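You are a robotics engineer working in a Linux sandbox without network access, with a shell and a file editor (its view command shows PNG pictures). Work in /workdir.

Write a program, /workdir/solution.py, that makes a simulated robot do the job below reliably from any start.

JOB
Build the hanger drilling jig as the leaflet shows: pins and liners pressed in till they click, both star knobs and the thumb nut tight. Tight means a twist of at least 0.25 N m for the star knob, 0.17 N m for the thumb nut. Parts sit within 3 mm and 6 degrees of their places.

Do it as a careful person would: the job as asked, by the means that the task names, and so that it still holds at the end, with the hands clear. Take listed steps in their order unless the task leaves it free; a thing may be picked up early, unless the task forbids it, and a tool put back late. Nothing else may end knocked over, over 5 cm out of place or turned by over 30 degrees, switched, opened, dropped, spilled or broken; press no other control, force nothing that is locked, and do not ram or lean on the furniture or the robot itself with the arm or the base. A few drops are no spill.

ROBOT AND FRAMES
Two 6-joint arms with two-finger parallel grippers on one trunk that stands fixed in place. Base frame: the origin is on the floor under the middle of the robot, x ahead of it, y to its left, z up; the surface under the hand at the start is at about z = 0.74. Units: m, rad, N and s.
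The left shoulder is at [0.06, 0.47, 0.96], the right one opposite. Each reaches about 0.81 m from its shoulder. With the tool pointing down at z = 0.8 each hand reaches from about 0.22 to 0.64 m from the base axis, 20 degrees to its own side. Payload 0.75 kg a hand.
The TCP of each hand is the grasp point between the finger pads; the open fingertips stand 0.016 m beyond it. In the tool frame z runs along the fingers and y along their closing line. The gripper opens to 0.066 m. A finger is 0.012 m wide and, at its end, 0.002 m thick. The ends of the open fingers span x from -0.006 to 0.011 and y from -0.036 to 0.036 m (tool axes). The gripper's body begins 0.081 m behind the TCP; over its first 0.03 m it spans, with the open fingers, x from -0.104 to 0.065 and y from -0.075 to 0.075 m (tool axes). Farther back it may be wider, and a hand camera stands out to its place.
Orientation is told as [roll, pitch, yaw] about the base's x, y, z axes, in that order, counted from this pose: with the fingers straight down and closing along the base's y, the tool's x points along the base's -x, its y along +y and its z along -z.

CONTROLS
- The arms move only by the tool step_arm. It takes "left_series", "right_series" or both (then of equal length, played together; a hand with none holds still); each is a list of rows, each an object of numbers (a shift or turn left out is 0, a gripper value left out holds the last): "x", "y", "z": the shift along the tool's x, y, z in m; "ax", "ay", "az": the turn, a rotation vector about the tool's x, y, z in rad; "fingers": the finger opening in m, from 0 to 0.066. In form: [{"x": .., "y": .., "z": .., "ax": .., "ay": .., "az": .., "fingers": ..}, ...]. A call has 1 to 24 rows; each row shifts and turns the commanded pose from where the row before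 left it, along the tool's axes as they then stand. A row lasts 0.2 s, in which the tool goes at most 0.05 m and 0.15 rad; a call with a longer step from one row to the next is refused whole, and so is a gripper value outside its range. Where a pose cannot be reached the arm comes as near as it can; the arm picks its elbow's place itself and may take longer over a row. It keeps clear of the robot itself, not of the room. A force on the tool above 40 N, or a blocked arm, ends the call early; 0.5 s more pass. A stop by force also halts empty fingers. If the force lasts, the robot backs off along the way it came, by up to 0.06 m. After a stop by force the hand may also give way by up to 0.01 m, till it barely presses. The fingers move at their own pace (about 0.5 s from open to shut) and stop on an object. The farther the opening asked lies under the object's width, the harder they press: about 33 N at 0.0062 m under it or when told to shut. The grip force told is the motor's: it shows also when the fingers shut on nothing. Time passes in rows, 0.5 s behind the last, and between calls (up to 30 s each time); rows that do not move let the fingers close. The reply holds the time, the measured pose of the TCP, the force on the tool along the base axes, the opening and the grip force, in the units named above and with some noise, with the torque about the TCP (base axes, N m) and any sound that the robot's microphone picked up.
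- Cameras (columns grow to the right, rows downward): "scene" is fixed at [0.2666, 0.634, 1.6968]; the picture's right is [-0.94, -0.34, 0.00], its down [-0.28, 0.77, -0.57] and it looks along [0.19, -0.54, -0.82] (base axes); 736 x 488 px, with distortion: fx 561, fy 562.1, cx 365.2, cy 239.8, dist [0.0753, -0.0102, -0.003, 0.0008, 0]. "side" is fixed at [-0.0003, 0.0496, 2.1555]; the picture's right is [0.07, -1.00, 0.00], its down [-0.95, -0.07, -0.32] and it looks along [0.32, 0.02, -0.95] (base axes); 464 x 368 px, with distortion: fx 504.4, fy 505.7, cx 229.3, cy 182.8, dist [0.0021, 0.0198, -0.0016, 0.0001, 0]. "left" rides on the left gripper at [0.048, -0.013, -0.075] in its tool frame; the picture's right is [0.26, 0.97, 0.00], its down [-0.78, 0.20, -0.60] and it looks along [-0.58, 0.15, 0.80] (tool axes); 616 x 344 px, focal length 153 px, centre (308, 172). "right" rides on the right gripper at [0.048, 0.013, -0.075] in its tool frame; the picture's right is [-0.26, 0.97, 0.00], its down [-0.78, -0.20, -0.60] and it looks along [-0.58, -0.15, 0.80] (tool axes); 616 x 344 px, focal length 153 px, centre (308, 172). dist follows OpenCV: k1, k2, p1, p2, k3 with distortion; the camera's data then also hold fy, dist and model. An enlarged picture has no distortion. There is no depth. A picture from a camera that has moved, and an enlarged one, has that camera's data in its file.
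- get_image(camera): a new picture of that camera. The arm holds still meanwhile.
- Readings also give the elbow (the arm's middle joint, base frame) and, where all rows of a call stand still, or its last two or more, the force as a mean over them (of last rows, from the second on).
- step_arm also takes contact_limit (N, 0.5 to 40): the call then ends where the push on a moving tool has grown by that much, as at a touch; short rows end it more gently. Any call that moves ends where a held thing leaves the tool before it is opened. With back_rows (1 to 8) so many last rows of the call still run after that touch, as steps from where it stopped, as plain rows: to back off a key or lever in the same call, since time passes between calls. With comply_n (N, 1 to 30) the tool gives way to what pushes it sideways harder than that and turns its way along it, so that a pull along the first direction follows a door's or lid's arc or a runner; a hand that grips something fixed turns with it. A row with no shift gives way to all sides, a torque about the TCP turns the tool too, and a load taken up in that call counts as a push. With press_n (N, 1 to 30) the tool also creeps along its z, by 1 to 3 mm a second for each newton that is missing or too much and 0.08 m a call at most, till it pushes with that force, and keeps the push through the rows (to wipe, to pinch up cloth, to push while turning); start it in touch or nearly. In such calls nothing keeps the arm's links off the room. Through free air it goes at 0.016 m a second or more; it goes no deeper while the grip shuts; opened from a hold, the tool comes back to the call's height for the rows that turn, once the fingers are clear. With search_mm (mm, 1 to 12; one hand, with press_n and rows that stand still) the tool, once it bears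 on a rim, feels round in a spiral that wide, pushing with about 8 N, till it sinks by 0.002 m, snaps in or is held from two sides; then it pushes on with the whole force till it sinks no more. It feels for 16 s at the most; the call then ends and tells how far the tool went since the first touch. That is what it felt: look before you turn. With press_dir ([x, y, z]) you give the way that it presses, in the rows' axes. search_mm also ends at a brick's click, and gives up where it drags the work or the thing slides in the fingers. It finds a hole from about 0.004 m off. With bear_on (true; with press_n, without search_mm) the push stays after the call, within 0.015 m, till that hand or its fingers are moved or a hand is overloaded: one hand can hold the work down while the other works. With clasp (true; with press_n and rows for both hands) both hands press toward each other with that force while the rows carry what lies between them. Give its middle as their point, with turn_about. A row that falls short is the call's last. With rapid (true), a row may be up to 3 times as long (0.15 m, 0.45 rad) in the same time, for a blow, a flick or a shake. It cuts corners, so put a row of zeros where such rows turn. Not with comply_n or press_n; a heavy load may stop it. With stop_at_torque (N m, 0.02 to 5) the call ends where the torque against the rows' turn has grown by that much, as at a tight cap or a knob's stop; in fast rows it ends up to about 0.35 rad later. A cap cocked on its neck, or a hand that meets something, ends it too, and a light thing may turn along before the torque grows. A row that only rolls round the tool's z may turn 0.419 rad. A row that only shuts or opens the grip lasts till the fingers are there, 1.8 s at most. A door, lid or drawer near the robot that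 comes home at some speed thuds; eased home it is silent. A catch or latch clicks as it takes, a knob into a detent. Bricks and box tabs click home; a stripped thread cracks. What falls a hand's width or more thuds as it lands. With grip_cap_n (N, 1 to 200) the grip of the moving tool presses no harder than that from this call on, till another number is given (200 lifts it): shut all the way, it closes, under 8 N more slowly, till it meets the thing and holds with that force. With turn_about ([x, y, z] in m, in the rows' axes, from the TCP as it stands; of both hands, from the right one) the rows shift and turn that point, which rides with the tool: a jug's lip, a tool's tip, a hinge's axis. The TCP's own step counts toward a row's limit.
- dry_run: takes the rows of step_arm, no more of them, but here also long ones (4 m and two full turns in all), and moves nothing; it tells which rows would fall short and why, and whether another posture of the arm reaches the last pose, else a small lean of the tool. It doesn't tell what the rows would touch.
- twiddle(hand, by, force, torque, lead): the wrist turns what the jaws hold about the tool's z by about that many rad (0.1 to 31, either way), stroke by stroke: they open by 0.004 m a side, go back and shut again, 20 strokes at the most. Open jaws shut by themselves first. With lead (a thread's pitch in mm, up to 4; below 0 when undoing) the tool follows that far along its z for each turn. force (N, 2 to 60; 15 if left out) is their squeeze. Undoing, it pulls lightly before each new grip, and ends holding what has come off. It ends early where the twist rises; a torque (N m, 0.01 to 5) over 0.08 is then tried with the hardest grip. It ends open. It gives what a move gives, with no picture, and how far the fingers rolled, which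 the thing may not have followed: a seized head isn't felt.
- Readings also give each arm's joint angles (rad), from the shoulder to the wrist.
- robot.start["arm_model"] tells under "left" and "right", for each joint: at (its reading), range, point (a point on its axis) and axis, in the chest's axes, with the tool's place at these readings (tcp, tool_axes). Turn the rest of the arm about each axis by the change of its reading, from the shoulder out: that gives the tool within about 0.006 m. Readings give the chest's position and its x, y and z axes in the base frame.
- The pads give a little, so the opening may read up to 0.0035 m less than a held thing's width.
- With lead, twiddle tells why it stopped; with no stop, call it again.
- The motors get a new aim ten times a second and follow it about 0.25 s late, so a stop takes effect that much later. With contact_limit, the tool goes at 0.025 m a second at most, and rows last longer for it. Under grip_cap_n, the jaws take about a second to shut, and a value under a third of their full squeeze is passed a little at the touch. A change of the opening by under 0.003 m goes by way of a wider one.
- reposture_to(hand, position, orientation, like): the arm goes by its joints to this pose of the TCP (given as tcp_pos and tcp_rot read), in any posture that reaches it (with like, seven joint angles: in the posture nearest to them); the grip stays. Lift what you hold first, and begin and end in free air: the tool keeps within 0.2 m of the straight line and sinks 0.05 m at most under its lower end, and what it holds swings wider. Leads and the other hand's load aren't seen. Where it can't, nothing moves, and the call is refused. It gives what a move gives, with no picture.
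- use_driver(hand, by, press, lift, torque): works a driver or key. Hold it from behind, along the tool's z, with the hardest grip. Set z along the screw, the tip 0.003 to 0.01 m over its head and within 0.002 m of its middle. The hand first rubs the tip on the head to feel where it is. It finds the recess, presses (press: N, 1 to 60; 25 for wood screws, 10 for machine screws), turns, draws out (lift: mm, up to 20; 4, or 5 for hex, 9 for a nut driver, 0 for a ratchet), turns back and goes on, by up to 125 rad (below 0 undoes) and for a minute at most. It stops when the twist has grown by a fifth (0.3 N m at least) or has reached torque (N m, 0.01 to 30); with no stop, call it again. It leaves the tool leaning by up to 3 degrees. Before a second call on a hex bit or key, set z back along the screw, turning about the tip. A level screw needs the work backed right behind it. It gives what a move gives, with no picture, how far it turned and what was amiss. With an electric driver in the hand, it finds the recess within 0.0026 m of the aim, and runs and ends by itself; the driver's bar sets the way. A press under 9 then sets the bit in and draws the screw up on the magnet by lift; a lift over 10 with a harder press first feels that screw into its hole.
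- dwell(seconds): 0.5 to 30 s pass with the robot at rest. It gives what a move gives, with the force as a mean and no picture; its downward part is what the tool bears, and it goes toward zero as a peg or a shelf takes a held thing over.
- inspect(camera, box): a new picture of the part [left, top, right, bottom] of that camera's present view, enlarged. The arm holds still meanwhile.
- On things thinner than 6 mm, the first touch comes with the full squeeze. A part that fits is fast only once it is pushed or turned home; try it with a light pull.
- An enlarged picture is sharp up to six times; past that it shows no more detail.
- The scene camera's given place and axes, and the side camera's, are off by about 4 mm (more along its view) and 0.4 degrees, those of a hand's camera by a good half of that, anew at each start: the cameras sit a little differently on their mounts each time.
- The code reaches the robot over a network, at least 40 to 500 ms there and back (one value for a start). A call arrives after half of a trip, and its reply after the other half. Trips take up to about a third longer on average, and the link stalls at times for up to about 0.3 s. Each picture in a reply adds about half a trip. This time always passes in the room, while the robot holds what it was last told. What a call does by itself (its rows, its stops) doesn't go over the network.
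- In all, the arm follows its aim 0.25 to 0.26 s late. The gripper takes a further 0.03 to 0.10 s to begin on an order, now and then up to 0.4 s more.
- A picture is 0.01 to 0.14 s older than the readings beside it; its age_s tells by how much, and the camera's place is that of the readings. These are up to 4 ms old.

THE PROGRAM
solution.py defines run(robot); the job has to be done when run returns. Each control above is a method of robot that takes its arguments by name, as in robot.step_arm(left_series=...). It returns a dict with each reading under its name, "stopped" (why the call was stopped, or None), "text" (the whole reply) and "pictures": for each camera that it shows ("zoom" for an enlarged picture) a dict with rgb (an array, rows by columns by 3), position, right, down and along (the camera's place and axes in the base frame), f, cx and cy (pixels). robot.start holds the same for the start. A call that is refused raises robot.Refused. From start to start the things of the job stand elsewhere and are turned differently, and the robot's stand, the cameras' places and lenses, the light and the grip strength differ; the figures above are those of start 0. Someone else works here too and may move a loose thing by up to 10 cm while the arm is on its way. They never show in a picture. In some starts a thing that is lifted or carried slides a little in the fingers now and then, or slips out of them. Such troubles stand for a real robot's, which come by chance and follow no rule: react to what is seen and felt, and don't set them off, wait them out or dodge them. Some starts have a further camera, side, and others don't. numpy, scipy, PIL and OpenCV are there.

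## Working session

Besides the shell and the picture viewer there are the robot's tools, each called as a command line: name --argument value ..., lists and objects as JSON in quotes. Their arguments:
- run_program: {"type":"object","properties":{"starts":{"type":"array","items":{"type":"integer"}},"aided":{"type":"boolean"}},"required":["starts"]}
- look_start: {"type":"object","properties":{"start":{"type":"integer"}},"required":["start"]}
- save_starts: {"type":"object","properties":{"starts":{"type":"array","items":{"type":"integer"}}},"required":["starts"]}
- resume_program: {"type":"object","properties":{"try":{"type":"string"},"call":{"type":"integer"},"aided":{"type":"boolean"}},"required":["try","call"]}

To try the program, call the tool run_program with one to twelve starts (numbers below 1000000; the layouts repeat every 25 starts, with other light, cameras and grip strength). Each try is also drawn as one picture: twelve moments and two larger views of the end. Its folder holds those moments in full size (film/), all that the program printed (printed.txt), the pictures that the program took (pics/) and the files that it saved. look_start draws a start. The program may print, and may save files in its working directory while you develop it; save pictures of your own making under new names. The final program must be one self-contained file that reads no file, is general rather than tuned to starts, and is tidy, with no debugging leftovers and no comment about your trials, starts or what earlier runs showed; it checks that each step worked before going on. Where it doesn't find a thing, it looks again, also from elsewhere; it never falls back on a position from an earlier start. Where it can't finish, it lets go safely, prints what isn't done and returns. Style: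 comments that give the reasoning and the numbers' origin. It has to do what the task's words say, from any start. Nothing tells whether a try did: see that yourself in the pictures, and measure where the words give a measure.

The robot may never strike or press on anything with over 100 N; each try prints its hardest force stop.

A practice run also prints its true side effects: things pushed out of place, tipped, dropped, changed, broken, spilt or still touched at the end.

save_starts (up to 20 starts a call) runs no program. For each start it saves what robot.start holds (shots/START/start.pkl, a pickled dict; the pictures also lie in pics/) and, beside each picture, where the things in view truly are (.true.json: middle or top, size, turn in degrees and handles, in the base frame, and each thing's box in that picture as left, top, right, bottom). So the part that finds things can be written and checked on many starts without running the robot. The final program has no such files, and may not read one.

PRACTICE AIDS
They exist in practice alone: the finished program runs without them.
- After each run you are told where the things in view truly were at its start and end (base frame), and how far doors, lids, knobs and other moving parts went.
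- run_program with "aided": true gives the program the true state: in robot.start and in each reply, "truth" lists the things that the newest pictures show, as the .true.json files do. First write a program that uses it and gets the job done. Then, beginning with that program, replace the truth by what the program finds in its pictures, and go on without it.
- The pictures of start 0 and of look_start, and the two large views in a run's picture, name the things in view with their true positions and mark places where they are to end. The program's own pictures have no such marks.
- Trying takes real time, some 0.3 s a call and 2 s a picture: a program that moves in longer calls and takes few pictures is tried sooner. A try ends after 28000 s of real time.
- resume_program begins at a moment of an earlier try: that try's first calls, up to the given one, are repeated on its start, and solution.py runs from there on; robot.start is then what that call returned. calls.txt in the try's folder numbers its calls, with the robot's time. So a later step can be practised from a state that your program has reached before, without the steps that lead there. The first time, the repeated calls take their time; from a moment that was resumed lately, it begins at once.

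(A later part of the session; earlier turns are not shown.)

```bash
cd /workdir; sed -n 1081,1620p solution.py
```

```text
BERTHS = [(TIP, 0.7 * MM, {0: np.inf, 2: 25, 4: 1.5, 6: 1.5, 10: 0.7}),
          (FINGER, 3 * MM, {0: np.inf, 2: 8, 4: 17, 8: 5, 14: 2}),
          (BODY, 4 * MM, {0: np.inf, 2: 15, 4: 15, 6: 10, 12: 5, 20: 2})]
STROKE = 72 * DEG  # a fifth of a turn brings the star knob's next lobe to the pad


@functools.cache
def grasps(kind):
    """The tool's poses in the part's frame, with the width held and what each costs."""
    found = []
    for rank, (height, width, frames) in enumerate(kind.grips):
        hand = np.vstack([pair(np.vstack([TIP, FINGER]), (width + 5) * MM), BODY])
        for frame in frames:
            G = shift(z=height * MM) @ frame @ turn(Y, np.arange(-180, 180, 5) * DEG) @ DOWN @ shift(*-PAD)
            found += [(T, width * MM, rank) for T in G[kind.shape.depth(apply(G, hand)).max(1) < -0.5 * MM]]
    return tuple(map(np.array, zip(*found)))


def beyond(value, soft, hard):
    """A cost that begins at soft, grows to 4 at hard and is endless past it."""
    share = np.maximum((value - soft) / (hard - soft), 0)
    return np.where(share > 1, np.inf, 4 * share ** 2)


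def posture_cost(arm, tools):
    """Keeps off the ends of the reach and of the joints, the robot's own body and the wrist's dead point."""
    q = arm.joints(tools)
    bend = q[..., 2] + min(arm.errors[2], 0) - STRAIGHT
    # Found with dry_run: the robot keeps its hand 0.085 m off a box that ends at x = 0.1 and z = 0.78.
    body = norm((apply(forward(arm.side, q), CORNERS)[..., [X, Z]] - [0.1, 0.78]).clip(0), axis=-1).min(-1)
    return (beyond(-body, -0.11, -0.092) + beyond(bend, 0.65, 0.25) + beyond(q[..., 2], 2.3, 2.62) + beyond(np.abs(q[..., 4]), 0.45, 0.15)
            + beyond(q[..., 4], 0, -0.6) + 2 * (q[..., 4] < 0) + beyond(q[..., 4], 1.8, 2.1) + beyond(q[..., 1], 0.97, 1.22)
            + 4 * (q[..., 1] > 1.2) + beyond(np.abs(q[..., 3]), 1.3, 2.4) + beyond(np.abs(q[..., 5]), 1.7, 2.85))


def hand_cost(arm, tools, widths, relief, rise, turning=0):
    """What it costs to have the open hand at each pose, to come down by rise and to turn about the part."""
    lean = np.arccos(-tools[:, 2, 2].clip(-1, 1))
    cost = (lean / (30 * DEG)) ** 2 + (tools[:, 2, 1] / 0.12) ** 2
    cost += np.maximum(posture_cost(arm, tools), posture_cost(arm, shift(z=rise) @ tools) - 1)
    for first, angle in itertools.product(range(0, len(cost), 600), (0, turning / 2, turning) if turning else (0,)):
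        ok = first + np.flatnonzero(np.isfinite(cost[first:first + 600]))  # in batches, to save memory
        T = tools[ok]
        if angle:
            pads = apply(T, PAD[None])[:, 0]
            T = turn(Z, -angle) @ T
            T[:, :3, 3] += pads - apply(T, PAD[None])[:, 0]
            cost[ok] += posture_cost(arm, T) / 2
        T = T.astype(np.float32)
        sideways = (T[:, None, :3, 1] * (widths[ok, None, None] + SLACK) / 2).astype(np.float32)
        for points, margin, prices in BERTHS:
            if points is BODY:
                at = apply(T, np.float32(points))
            else:
                at = np.hstack([apply(T, np.float32(points * [1, s, 1])) + s * sideways for s in BOTH])
            for berth, price in prices.items():
                cost[ok[relief.headroom(at, berth) < margin]] += price
    return cost


def grasp_costs(arms, kind, T, relief, rise=HOVER, turning=0, fine=True):
    """For each arm and grasp of a part at T: the least cost, and the tool's pose that has it."""
    G, widths, ranks = grasps(kind)
    costs, tools = np.full((len(arms), len(G)), np.inf), np.zeros((len(arms), len(G), 4, 4))
    ways = T @ (kind.fine_twins if fine else kind.twins)[:, None] @ G
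    # The jaws must be roughly level, and the fingers must point down by 15 degrees or more.
    usable = (np.abs(ways[..., 2, 1]) < (0.14 if kind.ways == 0 and not fine else 0.45)) & (ways[..., 2, 2] < -0.25)
    usable &= (ranks < 2) & (widths == widths[0]) | (not turning)  # screwing needs a full grip on the head
    ways, g = ways[usable], np.nonzero(usable)[1]
    for a, arm in enumerate(arms):
        cost = hand_cost(arm, ways, widths[g], relief, rise, turning) + ranks[g] * 0.7
        order = np.argsort(-cost)
        costs[a, g[order]], tools[a, g[order]] = cost[order], ways[order]
    return costs, tools


def placing_costs(arms, kind, goal, depth, relief):
    """Putting in is the finer work, so its costs count double, and the jaws must hold the part squarely."""
    costs, _ = grasp_costs(arms, kind, shift(z=kind.proud) @ goal, relief, depth + 8 * MM - kind.proud, STROKE * (kind in SCREWED))
    return np.where(np.abs(grasps(kind)[0][:, Z, Y]) < 0.05, 2 * costs, np.inf)


def free_poses(kind, rests, relief, spots):
    """Poses in which the part could be laid down at these spots; other than upright, only at the first few."""
    poses = [shift(*spot) @ T for spot in spots for T in postures(kind, rests[:1])]
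    poses = np.array(poses + [shift(*spot) @ T for spot in spots[:5] for T in postures(kind, rests[1:])[::2]])
    outline = apply(poses, kind.shape.points[::len(kind.shape.points) // 150 + 1])
    outline[..., 2] = TABLE
    return poses[relief.headroom(outline, 12) > -MM]


class Move:
    """One carry: this arm takes the part at the tool's pose, and brings it to the target."""

    def __init__(self, cost, arm, tool, width, target, last):
        self.cost, self.arm, self.tool, self.width, self.target, self.last = cost, arm, tool, width, target, last


def plan(arms, part, goal, relief, spots, handicap):
    """The first move of the cheapest way to bring the part to the goal (a pose and a depth), or None.

    If no single grasp serves both ends, the part is laid down on the way, up to three times: to
    hand it to the other arm, to turn it round or to stand it up. With no goal it is just laid aside.
    """
    kind = part.kind
    first, tools = grasp_costs(arms, kind, part.T, relief)
    first, last = first + handicap, placing_costs(arms, kind, *goal, relief) if goal else np.zeros(1)
    total, targets = (first + (last if goal else np.inf))[None], (goal[0] if goal else part.T)[None]
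    if total.min() > first.min() + last.min() + CARRY:
        upright = (part.T @ kind.twins)[:, 2, 2].max() > 0.9
        stops = free_poses(kind, kind.rests[:1] if upright else kind.rests + kind.tips, relief, spots)
        stops = stops[norm(stops[:, :2, 3] - part.T[:2, 3], axis=1) > 0.04 * (not goal)]
        between = np.reshape([grasp_costs(arms, kind, T, relief, fine=False)[0] for T in stops], (-1, *first.shape)) + CARRY / 2
        rest = np.full(len(stops), np.inf) if goal else CARRY * (stops[:, 2, 2] < 0.9)
        for _ in range(3 if goal else 0):
            onward = np.minimum(last, (between + rest[:, None, None]).min(0, initial=np.inf))
            rest = (between + onward).min((1, 2), initial=np.inf)
            rest[kind.topples(stops)] = rest[stops[:, 2, 2] > 0.99].min(initial=np.inf) + CARRY
        total, targets = np.vstack([total, first + between + rest[:, None, None]]), np.vstack([targets, stops])
    k, a, g = np.unravel_index(total.argmin(), total.shape)
    if np.isfinite(total[k, a, g]):
        return Move(total[k, a, g], arms[a], tools[a, g], grasps(kind)[1][g], targets[k], k == 0)


# ---------------------------------------------------------------- putting the held part in

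def next_guess(misses):
    """Where a hole most likely is, given the offsets at which the part has stood on its rim.

    It is mostly within 1 mm of where it is thought to be, and takes the part from about 1.2 mm off.
    """
    steps = np.arange(-4, 4.1, 0.25) * MM
    offsets = grid(steps, steps)
    belief = sum(share * np.exp(-(offsets ** 2).sum(-1) / (2 * sigma ** 2)) / sigma ** 2
                 for share, sigma in ((0.7, 0.9 * MM), (0.3, 2 * MM)))
    for miss in misses:
        belief *= 1 - 0.7 * np.exp(-(norm(offsets - miss, axis=-1) / (1.3 * MM)) ** 4)
    return offsets.reshape(-1, 2)[gaussian_filter(belief, 3).argmax()]


def rub(arm, goal, height):
    """Rubs the part over the rim in a spiral of 3 mm, bearing down with 4 N; an oblong one is also turned to and fro."""
    yaw = 1.5 * (arm.part.kind.ways == 2)
    poses = [arm.tool(nudge(goal, spread(r * np.cos(a), r * np.sin(a), 0, 0, 0, yaw * np.sin(1.7 * a))), height)
             for r, a in np.linspace((1, 0), (3, 6 * np.pi), 24)]
    arm.play(arm.rows(arm.aims(poses, arm.q, (0, 0, -4))))


def enter(arm, goal, depth, misses):
    """Pecks at the hole or the stud; tells whether the part went on.

    The arm is too soft to slide a part to a given spot, so it lifts between tries. From the third
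    miss on it rubs as well. That swivels the part between the pads, so it is the call's last try.
    """
    # On the rim the hand reads up to 2 mm too low, and 5 mm with the plate on one stud. A pin meets its catch after 4 mm.
    entered = depth - {PIN: 2.6, PLATE: 5.5}.get(arm.part.kind, 4) * MM
    while True:
        guess = shift(*next_guess(misses)) @ goal
        arm.glide(arm.tool(guess, depth + 3 * MM), 6 * MM)
        arm.settle(arm.tool(guess, depth + 3 * MM), MM, 3)
        above = arm.off(goal)
        arm.glide(arm.tool(guess, depth - 8 * MM), 2.4 * MM)
        if arm.off(goal)[2] < entered:
            return True
        misses += [above[:2], (above + arm.off(goal))[:2] / 2]
        if len(misses) > 4:
            rub(arm, guess, depth - MM)
            arm.glide(arm.tool(guess, depth - 8 * MM), 2.4 * MM)
            return arm.off(goal)[2] < entered


def jiggle(arm, goal, strength):
    """Bears down lightly while pushing and twisting the part to and fro: once in its pocket, it stays."""
    aims = []
    for a in np.linspace(0, 2 * np.pi, 17)[1:]:
        q = arm.joints(arm.tool(nudge(goal, spread(0, 0, 0, 0, 0, 1.5 * strength * np.sin(3 * a)))), arm.q)
        aims.append(arm.aim(q, 0 * q, (3 * strength * np.sin(2 * a), 1.5 * strength * np.sin(a), -4)))
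    arm.play(arm.rows(aims))


def wriggle(arm, goal, height):
    """Comes down past a snag at that height, pushing the part round in a circle with 4 N and twisting it."""
    arm.glide(arm.tool(goal, height + 3 * MM), 4 * MM)
    heading = arm.joints(arm.tool(goal), arm.q) - arm.joints(arm.tool(goal, 10 * MM), arm.q)
    aims = []
    for a, sunk in np.linspace((0, -MM), (2 * np.pi, 5 * MM), 17)[1:]:
        q = arm.joints(arm.tool(nudge(goal, spread(0, 0, 0, 0, 0, np.sin(3 * a))), height - sunk), arm.q)
        aims.append(arm.aim(q, heading, (4 * np.sin(2 * a), 4 * np.cos(2 * a), 0)))
    arm.play(arm.rows(aims + [arm.aim(q, heading)] * 2))


def press(arm, tool, forces):
    """Pushes down towards the tool's pose with each force (N) in turn, till the part clicks."""
    q = arm.joints(tool, arm.q)
    heading = q - arm.joints(shift(z=10 * MM) @ tool, q)
    for force in forces:
        if not arm.clicked:
            arm.play(arm.rows([arm.aim(q, heading, (0, 0, -force))] * 2))


def drive_home(arm, goal, depth, strength):
    """Brings a part that has entered down to its seat; tells whether it may be let go."""
    kind = arm.part.kind
    # The base's studs have a shoulder where their thread ends, 17.5 mm from the top.
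    snag = depth - 17.5 * MM if kind in (RISER, PLATE) else 0
    for _ in range(3):
        if snag:
            wriggle(arm, goal, snag)
        # The plate swings aside if it is on one stud only.
        if norm(arm.off(goal)[:2]) > 7 * MM:
            return False
        arm.lower(arm.tool(goal, -1.5 * MM))
        snag = arm.off(goal)[2]
        # A pin that stays higher has not entered, but swivelled between the pads.
        if snag < 7 * MM or kind is PIN:
            break
    if snag > 7 * MM:
        return False
    if kind in PRESSED:
        # The catch gives at 12 to 15 N; at about 18 N the part would slide in the pads.
        press(arm, arm.tool(goal), (9, 13, 16))
        return arm.off(goal)[2] < 7 * MM
    # The pockets of the risers and the keeper are 2.6 mm deep: too little to tell by the readings.
    if kind in (RISER, KEEPER) or kind is STRIP and snag > MM:
        jiggle(arm, goal, strength)
    if arm.off(goal)[2] > 2 * MM:
        jiggle(arm, goal, 1.4 * strength)
    return arm.off(goal)[2] < 3.5 * MM


TAMPING = {PIN: 3 * MM, LINER: 18 * MM}  # the fingertips stand on a pin's middle, and on both sides of a liner's bore


def tamping_costs(arms, part, relief):
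    """For each arm, the costs of the ways to stand its fingertips on a pin or a liner, and the tool's poses."""
    tools = np.array([pose(part.top) @ leaning(yaw * DEG, lean * DEG) @ shift(-10.5 * MM * (lean > 0), 0, -16 * MM)
                      for yaw in range(0, 360, 15) for lean in range(-40, 65, 5)])
    widths = np.full(len(tools), TAMPING[part.kind] - SLACK)
    return np.array([hand_cost(arm, shift(z=-4 * MM) @ tools, widths, relief, 30 * MM) for arm in arms]), np.array([tools] * len(arms))


def tamp(arm, kind, tool):
    """Pushes a pin or a liner that stands in its hole home with the fingertips."""
    arm.play([{'fingers': TAMPING[kind]}] + arm.rows(arm.line(shift(z=3 * MM) @ tool, 8 * MM)))
    arm.settle(shift(z=3 * MM) @ tool)
    arm.glide(shift(z=-2 * MM) @ tool, 2 * MM)
    press(arm, shift(z=-4 * MM) @ tool, (9, 14, 19, 24))
    # The fingers open at the top, or they would hide the part from the camera.
    arm.play(arm.rows([arm.aim(arm.q, 0 * arm.q)] * 2 + arm.line(arm.eased(shift(z=40 * MM) @ tool), 12 * MM))
             + [{'fingers': TAMPING[kind] + 25 * MM}])


WRIST_FRICTION = 0.16  # N m; turning a free part reads 0.08 to 0.2


def about(T, point, angle):
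    """T turned about the upright through the point; an array of angles gives an array of poses."""
    return pose(point) @ turn(Z, angle) @ pose(-point) @ T


def turning_room(arm, kind, tool, point, relief):
    """The least and the greatest angle by which the open hand can turn about the upright through the point."""
    angles = np.arange(-8, 9) * STROKE / 4
    fine = hand_cost(arm, about(tool, point, angles), np.full(17, kind.grips[0][1] * MM + 3 * MM), relief, 0) < 14
    return [sign * STROKE / 4 * np.argmin(np.r_[side, False]) for sign, side in ((-1, fine[7::-1]), (1, fine[9:]))]


def arc(arm, tool, point, angle, step, push=(0, 0, 0)):
    """Rows that swing the hand round the upright through the point, to that angle from the tool's pose."""
    now = gap(arm.hand, tool)[5]
    # The last rows are shorter, or the arm would overshoot upwards by a centimetre.
    shares = np.cumsum([1] * int(abs(angle - now) / step) + [0.65, 0.35])
    angles = now + (angle - now) * shares / shares[-1]
    return arm.rows(arm.aims(about(tool, point, angles), arm.q, push), rapid=step > 0.15)


def start_thread(arm, goal, depth, room):
    """Sets the part on its stud and turns it; a light pull tells whether the thread has taken it."""
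    arm.glide(arm.tool(goal, depth + 3 * MM), 6 * MM)
    arm.settle(arm.tool(goal, depth + 3 * MM), 0.8 * MM, 4)
    arm.glide(arm.tool(goal, depth - 2 * MM), 2 * MM)
    arm.play(arc(arm, arm.tool(goal, depth), goal[:3, 3], room[0], 0.13, (0, 0, -2)))
    low = arm.hand
    arm.glide(shift(z=5 * MM) @ low, 2 * MM)
    return arm.hand[2, 3] - low[2, 3] < 2 * MM


def twist(arm, tool, point, end, wanted):
    """Turns on by 4 degrees at a time and reads the twist at rest; gives the most that was read."""
    most = 0
    for angle in np.arange(gap(arm.hand, tool)[5], end - 10 * DEG, -4 * DEG)[1:9]:
        arm.play(arm.rows(arm.aims(about(tool, point, np.array([angle + 2 * DEG, angle])), arm.q)))
        most = max(most, arm.torque[2] - WRIST_FRICTION)
        if most > wanted:
            break
    return most


def run_down(arm, kind, tool, point, rise, room):
    """Screws down a part that is still rise over its seat; tells whether it ended tight.

    tool is the grip on the seated part. The base is too far off for the fingers to stand upright
    over the studs, so instead of twiddling, the whole hand swings round the stud, leaning.
    """
    pitch, tight, squeeze = SCREWED[kind]
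    width, (end, start) = kind.grips[0][1] * MM, room
    tool = shift(*(point - apply(tool, PAD))[:2]) @ tool
    trim, angle = 0, gap(arm.hand, tool)[5]
    while rise > -3 * pitch:
        grip = shift(z=max(rise, 0) + trim) @ tool
        # Fast strokes would stop late, so they end well before the seat and grip lightly.
        fast = rise > pitch * (1 + min(start - end, 3 * STROKE) / (2 * np.pi))
        # Going back by whole tenths of a turn, the pads meet a lobe and a hollow of the star knob
        # again. Anywhere else their squeeze alone would twist it by up to 0.6 N m.
        begin = angle + min(start - angle + 5 * DEG, (3 if fast else 2) * STROKE + DEG) // (STROKE / 2) * STROKE / 2
        arm.play([{'fingers': width + 13 * MM}] + arc(arm, grip, point, begin, 0.4)
                 + [{'fingers': width - squeeze if fast else 0.0}], rapid=True)
        sunk = grip[2, 3] - arm.hand[2, 3]
        if abs(arm.opening - width) > 4 * MM or sunk < -8 * MM:  # the fingers have missed, or stand on top
            return False
        arm.play(arc(arm, grip, point, end, 0.4 if fast else 0.12), rapid=bool(fast), stop_at_torque=tight)
        trim = np.clip((trim + sunk) / 2, -4 * MM, 6 * MM)
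        if arm.stopped and fast and kind is KNOB:
            return False
        # A stop also comes of a push from the side, and the hand falls back after it: the twist has to be measured.
        if arm.stopped or not fast and arm.torque[2] > WRIST_FRICTION + tight / 2:
            if fast:
                arm.grip(0)
            most = twist(arm, grip, point, end, 1.6 * tight)
            if most > 1.2 * tight:
                return True
        angle = gap(arm.hand, tool)[5]
        rise -= pitch * max(begin - angle, STROKE / 4) / (2 * np.pi)
    return False


# ---------------------------------------------------------------- finding things on the table

# Colours as the logarithms of red over green and of blue over green, less those of the table.
# Measured so, they are the same in any light and camera to about 0.03.
PALETTE = {'table': (0, 0), 'grey': (0.05, 0.08), 'wood': (0.26, -0.26), 'yellow': (0.3, -0.6),
           'red': (0.7, 0), 'blue': (-0.15, 0.3)}
UNSEEN = len(PALETTE)


def tones(view):
    red, green, blue = cv2.split(np.log(cv2.GaussianBlur(view.rgb.astype(np.float32), (0, 0), 1) + 6))
    return np.dstack([red - green, blue - green])


def table_tone(views):
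    """The commonest colour of the table's plane in one camera's views."""
    points = grid(np.arange(0.3, 0.65, 0.005), np.arange(-0.45, 0.45, 0.005), [TABLE]).reshape(-1, 3)
    samples = np.vstack([tones(v)[tuple(v.pixel(points[v.sees(points)]).astype(int).T[::-1])] for v in views])
    bins = np.arange(-1, 1, 0.005)
    counts = gaussian_filter(np.histogram2d(*samples.T, bins)[0], 3)
    return bins[np.array(np.unravel_index(counts.argmax(), counts.shape))]


def paint(view, tone):
    """Gives each pixel its nearest colour of the palette; UNSEEN on the fingers and towards the horizon."""
    labels = norm(tones(view)[:, :, None] - np.float32(tone + [*PALETTE.values()]), axis=-1).argmin(-1)
    pixels = grid(*(np.linspace(3, size - 4, size // 4) for size in view.size))
    rays = np.dstack([(pixels - view.centre) / view.f, np.ones(pixels.shape[:2])]) @ view.T[:3, :3].T
    rays /= norm(rays, axis=-1, keepdims=True)
    seen = view.sees(view.T[:3, 3] + 0.3 * rays) & (rays[..., 2] < -0.4)
    view.colours = cv2.medianBlur(np.uint8(np.where(cv2.resize(np.uint8(seen.T), view.size), labels, UNSEEN)), 7)
    return view


class Volume:
    """A grid over the table that tells, for each point, in how many views it shows each colour.

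    ground: the cells in which a part may be; all of the table if it is left out.
    """
    CORNER, STEP, SIZE = np.array([0.17, -0.63, TABLE]), 3 * MM, (224, 420, 50)

    def __init__(self, views, ground=None):
        self.floor = self.CORNER + self.STEP * grid(*map(np.arange, self.SIZE[:2]), [0])[:, :, 0]
        self.counts = np.zeros((UNSEEN, *self.SIZE), np.uint8)
        for view in views:
            # Each level of the grid is a plane, which a homography maps into the picture.
            camera = np.array([[view.f, 0, view.centre[0]], [0, view.f, view.centre[1]], [0, 0, 1]]) @ view.T[:3, :3].T
            levels = [camera @ np.c_[[0, 1, 0], [1, 0, 0], (self.CORNER - view.T[:3, 3]) / self.STEP + [0, 0, k]]
                      for k in range(self.SIZE[2])]
            seen = [cv2.warpPerspective(view.colours, H, self.SIZE[1::-1], None, cv2.INTER_NEAREST | cv2.WARP_INVERSE_MAP,
                                        cv2.BORDER_CONSTANT, UNSEEN) for H in levels]
            self.counts += np.stack(seen, -1) == np.arange(UNSEEN, dtype=np.uint8)[:, None, None, None]
        self.total = np.maximum(self.counts.sum(0, np.uint8), 1)
        self.ground = self.table() if ground is None else ground

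    def share(self, colour, roots, points):
        """The mean share of views that show the colour at these points, counted from each root."""
        strides = [self.SIZE[1] * self.SIZE[2], self.SIZE[2], 1]
        index = np.add.outer(*(np.rint(p / self.STEP).astype(int) @ strides for p in (roots - self.CORNER, points)))
        # One view alone tells too little.
        views = np.maximum(self.total.take(index, mode='clip'), np.float32(2.5))
        return (self.counts[[*PALETTE].index(colour)].take(index, mode='clip') / views).mean(1)

    def strange(self, relief, size):
        """Where no view shows the table, nor does the relief explain that, over a patch of that size."""
        hidden = (self.counts[0, :, :, 0] == 0) & (relief.headroom(self.floor[:, :, None], 4) > -MM)
        return cv2.morphologyEx(np.uint8(hidden), cv2.MORPH_OPEN, disc(size / self.STEP)) > 0

    def roots(self, kind, relief, raised):
        """Where a part may stand: on the bare table, or else on, in and against the things of the relief."""
        x, y, _ = np.moveaxis(self.floor, -1, 0)
        larger = cv2.dilate(np.uint8(self.strange(relief, 2 * kind.radius + 8 * MM)), disc(7))
        points = self.floor[self.ground & (x < 0.775) & (np.abs(y) < 0.56) & (larger == 0)]
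        if not raised:
            return points[relief.headroom(points[:, None], 2) > -MM]
        # A large part need not be borne under its middle.
        span = disc(kind.radius / MM if kind in LARGE else 9)
        low, high = ((extreme(relief.heights, span)[relief.cells(points)] - TABLE) / self.STEP
                     for extreme in (cv2.erode, cv2.dilate))
        near = relief.headroom(points[:, None], int(kind.radius / MM) + 12) < -MM
        return np.vstack([points[near & (low < k + 0.6) & (high > k - 0.6)] + [0, 0, k * self.STEP] for k in range(36)])

    def table(self):
        """The cells that are the table's: those seen as such, and all that lie behind them."""
        seen = cv2.morphologyEx(np.uint8(2 * self.counts[0, :, :, 0] > self.total[:, :, 0]), cv2.MORPH_OPEN, disc(7))
        _, patches, sizes, _ = cv2.connectedComponentsWithStats(seen)
        hull = cv2.convexHull(cv2.findNonZero(np.uint8(patches == 1 + sizes[1:, cv2.CC_STAT_AREA].argmax())))
        return np.maximum.accumulate(cv2.fillConvexPoly(0 * seen, hull, 1), 0) > 0

    def clutter(self, relief):
        """The relief of the things that do not belong to the job.

        Such a thing ends below the first level through which the table is seen. No view looks over
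        the leaflets, but they lean back at 60 degrees from their feet.
        """
        # Tall things hide some of the table round them from all views.
        strange = self.strange(relief, 20 * MM) & self.ground & (relief.headroom(self.floor[:, :, None], 36) > -30 * MM)
        rows = np.arange(self.SIZE[0])[:, None]
        behind = rows - np.maximum.accumulate(np.where(strange, 0, rows), 0)
        free = self.counts[0] > 0
        heights = np.minimum(np.where(free.any(-1), free.argmax(-1) * self.STEP, 0.3), 20 * MM + 1.75 * behind * self.STEP)
        tops = (self.floor + heights[..., None] * [0, 0, 1])[strange]
        clutter = Relief()
        clutter.add(np.vstack([tops + offset for offset in level_shifts(MM, 2 * MM)]))
        return clutter


def in_sight(view, points):
    """Which points lie in the free part of the picture, with their columns and rows."""
    uv = view.pixel(points)
    u, v = np.clip(uv, 0, view.size - 1).astype(int).T
    return ((uv > 8) & (uv < view.size - 8)).all(-1) & (view.colours[v, u] != UNSEEN), u, v


def best_views(views, point, most):
    """Those that see the point largest and most from above."""
    def worth(view):
        ray = view.T[:3, 3] - point
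        return in_sight(view, point)[0] * view.f * ray[2] / (ray @ ray)
    return [view for view in sorted(views, key=worth)[-most:] if worth(view)]


def busiest(views, points, radius):
    """Which points are near the few where the views show unexplained edges of all directions, as a round part has."""
    total, count = np.full(len(points), np.log(0.01)), 1
    for view in views:
        seen, u, v = in_sight(view, points)
        if seen.any():
            span = radius * view.f / np.median(norm(points[seen] - view.T[:3, 3], axis=1))
            busy = np.log([cv2.GaussianBlur(edges ** 2, (0, 0), span / 7) + 1e-3 for edges in view.edge_maps(4)]).mean(0)
            total, count = total + seen * busy[v // 4 + 1, u // 4 + 1], count + seen
    return (norm(points[:, None] - points[peaks(np.exp(total / count), points, 25 * MM, 10)], axis=-1) < 22 * MM).any(1)


def postures(kind, rests):
    """The poses at the origin that a part can have in these rests, 15 degrees or 10 mm apart."""
    found = []
    for rest in rests:
        period = 360 if abs(rest[2, 2]) < 0.99 else 360 / (kind.ways or 360)
        found += [turn(Z, yaw * DEG) @ rest for yaw in np.arange(0, period, min(15, 0.6 / kind.radius))]
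    return found


# The search goes from the easy and the common to the rare: the kinds, their rests, and whether on
# top of other things. What has been found is a floor and a screen for what comes later.
LARGE = [PLATE, STRIP, RISER]
STAGES = [(LARGE, 'upright', False), ([kind for kind in KINDS if kind not in LARGE], 'upright', False),
          (KINDS, 'lying', False), (KINDS, 'upright', True), (KINDS, 'lying', True), (KINDS, 'leaning', True)]
# How far off a guessed pose may be: on the bare table, and anywhere else.
LEVEL, FREE = spread(3, 3, 0.3, 0.5, 0.5, 8), spread(3, 3, 2.5, 4, 4, 8)


def merit(views, kind, fits):
    """The fits' score, marked down for what other things hide: a scrap of an outline fits anywhere."""
    whole = sum(len(view.outline(kind.looks, fits[0].T)[0]) for view in views)
    return sum(fit.score * fit.count for fit in fits) / (0.7 * sum(fit.count for fit in fits) + 0.3 * max(whole, 50))


def candidates(views, volume, kind, rest, raised, relief, around):
    """Fits of the kind wherever its colour shows; on the bare table, only where it also stands out."""
    def shows(roots, points):
        # Steel mirrors what it lies on.
        colours = [kind.colour] + ['red', 'wood'] * (raised and kind in (PIN, WASHER, BUSHING))
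        return sum(volume.share(colour, roots, points) for colour in colours)

    roots, starts = volume.roots(kind, relief, raised), []
    if raised and kind.colour == BASE.colour:
        roots = roots[busiest(views, roots + [0, 0, 0.6 * kind.radius], kind.radius)]
    for T in postures(kind, {'upright': kind.rests[:1], 'lying': kind.rests[1:], 'leaning': kind.leans}[rest]):
        # Only the top shows a steel part's colour: its sides mirror the table.
        core = apply(T, kind.core)
        core = core[np.argsort(core[:, 2], kind='stable')[-len(core) // 4:]]
        at = roots[shows(roots, core[::len(core) // 4]) > 0.3]
        inside = shows(at, core)
        at, inside = at[inside > 0.45], inside[inside > 0.45]
        if not raised:
            ring = core + 18 * MM * core * [1, 1, 0] / (norm(core[:, :2], axis=1, keepdims=True) + 1e-9)
            at = at[inside - shows(at, ring) > 0.25]
        while len(at):
            # The outline changes little within a few centimetres.
            near = norm(at - at[0] - [15 * MM, 0, 0], axis=1) < 40 * MM
            middle, shifts, at = at[near].mean(0), at[near] - at[near].mean(0), at[~near]
            scores = sweep(best_views(views, middle + core.mean(0), 4), kind.looks, shift(*middle) @ T, shifts, volume.STEP)
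            starts += [(scores[k], shift(*middle + shifts[k]) @ T) for k in peaks(scores, shifts, 15 * MM, 2)]
    sigma = FREE if raised else LEVEL
    found, tried = [], []
    for _, T in sorted(starts, key=lambda start: -start[0]):
        middle = apply(T, kind.middle)
        if len(tried) < (90 if raised else 12) and sum(norm(middle - other) < 15 * MM for other in tried) < 3:
            tried.append(middle)
            best = best_views(views, middle, 6)
            fit = Fit(best, kind.looks, T, sigma, around(middle), (8, 4))
            found.append((merit(best, kind, [fit]), Part(kind, fit.T)))
    return found


def close_fit(views, kind, guesses, sigma, others):
    """The best fit of the kind to close-ups, with its score. At such a scale the views disagree by some
    pixels, so each is scored on its own."""
    T = locate(views, kind.looks, guesses, sigma, 8 * MM, 2 * MM, others).T
    fits = [Fit([view], kind.looks, T, spread(1, 1, 0.5, 0.5, 0.5, 2), others, (8, 4)) for view in views]
    return merit(views, kind, fits), Part(kind, T)
```

```bash
cd /workdir; sed -n 1621,1920p solution.py
```

```text
def overlap(part, other):
    """Whether two things cannot both be there."""
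    return any((b.kind.shape.depth(apply(inv(b.T) @ a.T, a.kind.core)) > 0).mean() > 0.12 for a, b in ((part, other), (other, part)))


# ---------------------------------------------------------------- keeping track of the things

def seated(kind, off):
    """Whether a part with this offset is down in its place. The shallow pockets are 2.6 mm deep."""
    return off[2] < (1.7 if kind in (RISER, KEEPER) else 3) * MM and norm(off[3:5]) < (6 if kind is PIN else 4) * DEG


class Bench:
    """The arms, and what they know of the things on the table."""

    def __init__(self, robot):
        self.robot, self.arms = robot, [Arm(robot, name) for name in ('left', 'right')]
        self.out = None  # the arm that is over the table
        self.fixtures, self.parts, self.step = [], [], STEPS[0]
        self.overview, self.explained, self.clutter = None, Relief(), Relief()

    def set_up(self):
        base = Part(BASE, find_base(self.robot, self.arms))
        self.fixtures.append(base)
        self.explained.add(base.skin)
        views = []
        for arm in self.arms:
            self.use(arm)
            near, far = calibrate(arm, base.T, self.relief()), survey(arm, self.relief())
            arm.tone = table_tone(far)
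            views += [paint(view, arm.tone) for view in near + far]
        self.take_stock(views)
        self.find()

    def take_stock(self, views):
        self.overview = Volume(views)
        self.clutter = self.overview.clutter(self.explained)
        racks = candidates(views, self.overview, RACK, 'upright', False, self.standing(), self.around)
        score, rack = max(racks, key=lambda found: found[0], default=(0, None))
        if score > 0.5:
            self.admit(rack)
        self.search(views, self.overview, 0.65)

    def use(self, arm):
        """Only one arm is over the table at a time."""
        if self.out not in (None, arm):
            travel(self.out, parked(self.out), self.relief())
        self.out = arm

    # -- what stands where

    def standing(self, *but):
        relief = Relief()
        for thing in self.fixtures + self.parts:
            if thing not in but and not thing.lost and all(arm.part is not thing for arm in self.arms):
                relief.add(thing.skin)
        return relief

    def relief(self, *but):
        return Relief(np.maximum(self.standing(*but).heights, self.clutter.heights))

    def around(self, point, *but):
        """The shapes that may block the sight of something at the point."""
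        return [(p.kind.shape, p.T) for p in self.fixtures + self.parts
                if p not in but and not p.lost and norm(p.middle - point) < p.kind.radius + 0.12]

    def loose(self, kind=None):
        return [p for p in self.parts if not p.place and not p.lost and kind in (None, p.kind)]

    def holder(self, place):
        return next(p for p in self.fixtures + self.parts if p.kind is place.holder)

    def goal(self, place):
        holder = self.holder(place)
        if holder.kind is BASE or holder.place:
            return holder.T @ place.T
        return self.goal(next(other for other in PLACES if other.kind is holder.kind)) @ place.T

    def spots(self, relief):
        """Roomy spots on the table, mostly where both arms reach well."""
        floor = self.overview.floor
        free = self.overview.ground & (relief.heights[relief.cells(floor)] < TABLE + MM)
        room = cv2.distanceTransform(np.uint8(free), cv2.DIST_L2, 3).ravel() * Volume.STEP
        points = floor.reshape(-1, 3)
        worth = (np.minimum(room, 0.05) + 0.03 - 0.15 * norm(points - [0.37, 0, TABLE], axis=1)) * (room > 0.025)
        return points[peaks(worth, points, 50 * MM, 16)]

    # -- finding the parts

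    def missing(self, kind):
        return sum(place.kind is kind for place in PLACES) - sum(part.kind is kind for part in self.parts)

    def vacant(self, part):
        return not any(overlap(part, other) for other in self.fixtures + self.parts)

    def admit(self, thing):
        sunk = TABLE - apply(thing.T, thing.kind.shape.points)[:, 2].min()
        thing.T = shift(z=sunk * (sunk > -1.5 * MM)) @ thing.T
        (self.parts if thing.kind in KINDS else self.fixtures).append(thing)
        self.explained.add(thing.skin)
        self.clutter = self.overview.clutter(self.explained)
        # One that has gone astray on its way in may well have come to its place.
        for place in self.step:
            if place.kind is thing.kind and all(part.place is not place for part in self.parts):
                off = min((gap(thing.T @ twin, self.goal(place)) for twin in thing.kind.twins), key=lambda off: norm(off[3:]))
                if norm(off[:2]) > 2.5 * MM or norm(off[3:5]) > 10 * DEG:
                    continue
                if thing.kind in (*PRESSED, *SCREWED):
                    thing.place = place if off[2] < place.depth + (1.5 if thing.kind in SCREWED else -3) * MM else None
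                elif seated(thing.kind, off) and (abs(off[5]) < 4 * DEG or not thing.kind.ways):
                    thing.T, thing.place, thing.home = nudge(self.goal(place), off * [1, 1, 0, 0, 0, 1]), place, True

    def look_round(self, point, radius=None):
        """Pictures from the arm that is out if the point is not far over on the other side."""
        arm = max(self.arms, key=lambda arm: arm.side * point[1] + 0.1 * (arm is self.out))
        self.use(arm)
        return [paint(view, arm.tone) for view in look_round(arm, point, radius, self.relief())]

    def identify(self, suspect):
        """Looks closely at what was taken for a part; gives the missing part that fits there, if one does."""
        middle, floor = suspect.middle, suspect.skin[:, 2].min()
        views, others = self.look_round(middle, suspect.kind.radius + 25 * MM), self.around(middle)
        if not views:
            return None
        for view in views:
            view.explain(others)
        foot, sigma = (shift(*middle[:2], TABLE), LEVEL) if floor < TABLE + 2 * MM else (shift(*middle[:2], floor), FREE)
        # A free fit scores a little better than it deserves.
        leans = [pose(middle - apply(T, suspect.kind.middle)) @ T for T in postures(suspect.kind, suspect.kind.leans)]
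        rivals = [close_fit(views, suspect.kind, guesses, FREE, others) for guesses in ([suspect.T], leans)]
        rivals = [(score - 0.08, part) for score, part in rivals]
        rivals += [close_fit(views, kind, [foot @ T for T in postures(kind, [rest])], sigma, others)
                   for kind in KINDS if kind.colour == suspect.kind.colour and (self.missing(kind) or self.loose(kind))
                   for rest in kind.rests]
        score, part = max((rival for rival in rivals if self.vacant(rival[1])), key=lambda rival: rival[0], default=(0, None))
        # Seen so, true parts score 0.55 and more, and anything else 0.45 at the most.
        return part if score > 0.5 and self.missing(part.kind) else None

    def search(self, views, volume, sure=1):
        """Adds the missing parts that these views show. Only one that stands plainly on the table and
        scores over sure is taken without a close look; a liner and the thumb nut are too alike for that."""
        doubtful, checked = [], []

        def sift(found, least, sure):
            for score, part in sorted(found, key=lambda found: -found[0]):
                if (score > least and self.missing(part.kind) and self.vacant(part) and len(checked) < 25
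                        and all(norm(part.middle - other) > 10 * MM for other in checked)):
                    if score < sure or part.kind in (LINER, NUT):
                        checked.append(part.middle)
                        part = self.identify(part)
                    if part:
                        self.admit(part)

        for kinds, rest, raised in STAGES:
            if not any(map(self.missing, kinds)):
                continue
            for view in views:
                view.explain([(thing.kind.shape, thing.T) for thing in self.fixtures + self.parts])
            standing = self.standing()
            found = [each for kind in kinds if self.missing(kind)
                     for each in candidates(views, volume, kind, rest, raised, standing, self.around)]
            sift(found, 0.5, sure if rest == 'upright' and not raised else 1)
            doubtful += found
        sift(doubtful, 0.37, 1)

    def displaced(self, views):
        """The loose parts that these views do not show where they were: one that falls knocks others about."""
        seen = [(part, best_views(views, part.middle, 4)) for part in self.loose()]
        return [part for part, best in seen if len(best) > 1
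                and close_fit(best, part.kind, [part.T], LEVEL, self.around(part.middle, part))[0] < 0.55]

    def find(self):
        """Looks for the parts that are lost or missing: round where they were, then over the whole table."""
        def seek(views):
            gone = self.displaced(views)
            doubted.extend(gone)
            self.parts = [part for part in self.parts if part not in gone]
            self.search(views, Volume(views, ground))

        ground, doubted = self.overview.ground, []
        if not any(map(self.missing, KINDS)):
            # All parts have been seen apart from the clutter, so there is none to be found in it.
            ground = ground & (self.clutter.headroom(self.overview.floor[:, :, None], 0) > -MM)
        lost = [part for part in self.parts if part.lost]
        self.parts = [part for part in self.parts if not part.lost]
        for part in lost:
            views = self.look_round(np.r_[part.middle[:2], TABLE + 20 * MM])
            seek(views)
        for aside in ((0, 0, 0), (0.03, -0.08, -0.02)):
            if any(map(self.missing, KINDS)):
                views = []
                for arm in sorted(self.arms, key=lambda arm: arm is not self.out):
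                    self.use(arm)
                    views += [paint(view, arm.tone) for view in survey(arm, self.relief(), aside)]
                views += self.look_round(self.fixtures[0].middle)
                seek(views)
        for part in doubted:
            if self.missing(part.kind):  # then it is just hidden
                self.parts.append(part)
        if names := [kind.name for kind in KINDS if self.missing(kind)]:
            raise Stuck('not found: ' + ', '.join(names))


# ---------------------------------------------------------------- the job

MOST_TRIES, MOST_MISHAPS = 25, 10  # for each step


class Job(Bench):
    def __init__(self, robot):
        super().__init__(robot)
        self.mishaps, self.dice = 0, np.random.default_rng(0)

    def handicap(self, ways, failures=0):
        """A cost for each arm and way: changing arms takes time, and what has failed is not to be repeated for ever."""
        changing = np.array([[2 * (arm is not self.out)] for arm in self.arms])
        return changing + 2 * (self.mishaps + failures) * self.dice.random((len(self.arms), ways))

    def sight_goal(self, view, place, part, T):
        """Where the place is by this picture, which shows the part at T."""
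        holder = self.holder(place)
        others = self.around(T[:3, 3], holder, part) + [(part.kind.shape, T)]
        fit = Fit([view], holder.kind.shape, holder.T, spread(0.7, 0.7, 0.7, 0.15, 0.15, 0.25), others, (8, 4))
        return (fit.T if fit.score > 0.5 else holder.T) @ place.T

    # -- carrying

    def close_in(self, arm, tool, opening):
        """Lines the open fingers up just over the part, and lowers them round it."""
        above = clear_over(tool, bulk(arm, opening), self.relief(), 10 * MM)
        arm.play([{'fingers': opening}] + arm.rows(arm.line(above, 12 * MM)))
        arm.settle(above, 2 * MM)
        # Far out, the friction's change of sign alone may stop the arm, but only once.
        if not any(arm.lower(shift(z=MM) @ tool) for _ in range(2)):
            raise Mishap('the fingers came down on something')
        arm.settle(tool, 1.5 * MM)

    def pick(self, part, move):
        """Takes the part, unless a close look shows it too far from where the move was planned for."""
        arm, kind = move.arm, part.kind
        self.use(arm)
        opening = min(move.width + SLACK, FULL_OPENING)
        travel(arm, arm.joints(arm.eased(clear_over(move.tool, bulk(arm, opening), self.relief(), 35 * MM))), self.relief())
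        view = arm.look(part.middle, kind.radius + 15 * MM)
        fit = locate([view], kind.shape, [part.T], spread(5, 5, 0.4, 0.15, 0.15, 5), 12 * MM, 2 * MM, self.around(part.middle, part))
        if fit.score < 0.4:
            part.lost = True
            raise Mishap(f'the {kind.name} is not where it was')
        moved = np.abs(apply(fit.T, kind.core) - apply(part.T, kind.core)).max()
        tool, part.T = fit.T @ inv(part.T) @ move.tool, fit.T
        planned, now = hand_cost(arm, np.array([move.tool, shift(z=1.5 * MM) @ tool]), move.width - np.array([0, 2 * MM]),
                                 self.relief(part), HOVER)
        if moved > 1.5 * MM and now > planned + CARRY:
            return False
        self.close_in(arm, tool, opening)
        arm.grip(0)
        # The pads give up to 3.5 mm. It is no harm if they have met a collar first.
        if not any(-4.5 < arm.opening / MM - width < 3 for _, width, _ in kind.grips):
            part.lost = True
            arm.grip(opening)
            raise Mishap(f'the fingers missed the {kind.name}')
        # The fingers centre the part between them; along them it stays where it was.
        x, _, z = (inv(arm.hand) @ tool)[:3, 3]
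        arm.part, arm.held = part, shift(x, 0, z) @ inv(tool) @ part.T
        arm.glide(arm.eased(clear_over(arm.hand, bulk(arm), self.relief(), 30 * MM)), 15 * MM)
        return True

    def look_at_held(self, arm):
        """Finds out how the part sits in the fingers by now.

        One picture tells little about distance, so a slide is believed only if it fits clearly better.
        """
        kind = arm.part.kind
        view = arm.look(apply(arm.hand @ arm.held, kind.middle), max(kind.radius, 40 * MM))
        hand = arm.hand_at(view.q)
        # Most parts lie exactly in the middle between the pads, unless they are held by their ends.
        if kind not in (KNOB, PLATE) and abs(arm.held[Y, Z]) < 0.05:
            centred = hand @ shift(y=-arm.held[Y, 3]) @ arm.held
            fit = Fit([view], kind.shape, centred, spread(1.5, 1.5, 1.5, 0.1, 0.1, 0.1))
            if fit.score > 0.65:
                arm.centre(hand[:3, Y] @ gap(fit.T, centred)[:3])
                hand = arm.hand_at(view.q)
        was, axes = hand @ arm.held, hand[:3, [0, 2, 1]]
        fit = Fit([view], kind.shape, was, spread(0.8, 0.7, 0.5, 0.7, 1, 1.2), axes=axes)
        swivels = [hand @ pose(PAD) @ turn(Y, a * DEG) @ pose(-PAD) @ arm.held for a in range(-24, 25, 6)]
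        if kind is PLATE:  # its round stud can also roll between the pads
            swivels += [was @ turn(Z, a * DEG) for a in range(-18, 19, 3)]
        if kind in (RISER, KEEPER) and 0.2 < abs(arm.held[Y, Z]) < 0.5:  # taken askew, it may have come square
            pads = pose(apply(inv(arm.held), PAD))
            swivels += [was @ pads @ T @ inv(pads) for T in ASKEW]
        slid = locate([view], kind.shape, swivels, spread(3, 3, 0.7, 2, 2.5, 5), 10 * MM, 1.25 * MM, most=4, axes=axes)
        arm.held = inv(hand) @ (slid if slid.score > 0.45 and slid.support > 1.25 * fit.support else fit).T
        return view

    def bring(self, arm, target, height, turning=0, slants=(0,)):
        """Carries the part over the target, turned the way that suits the arm best, and looks at it there.

        It may also be tipped about the jaws' closing line by any of the slants (degrees).
        """
        kind, relief = arm.part.kind, self.relief()
```

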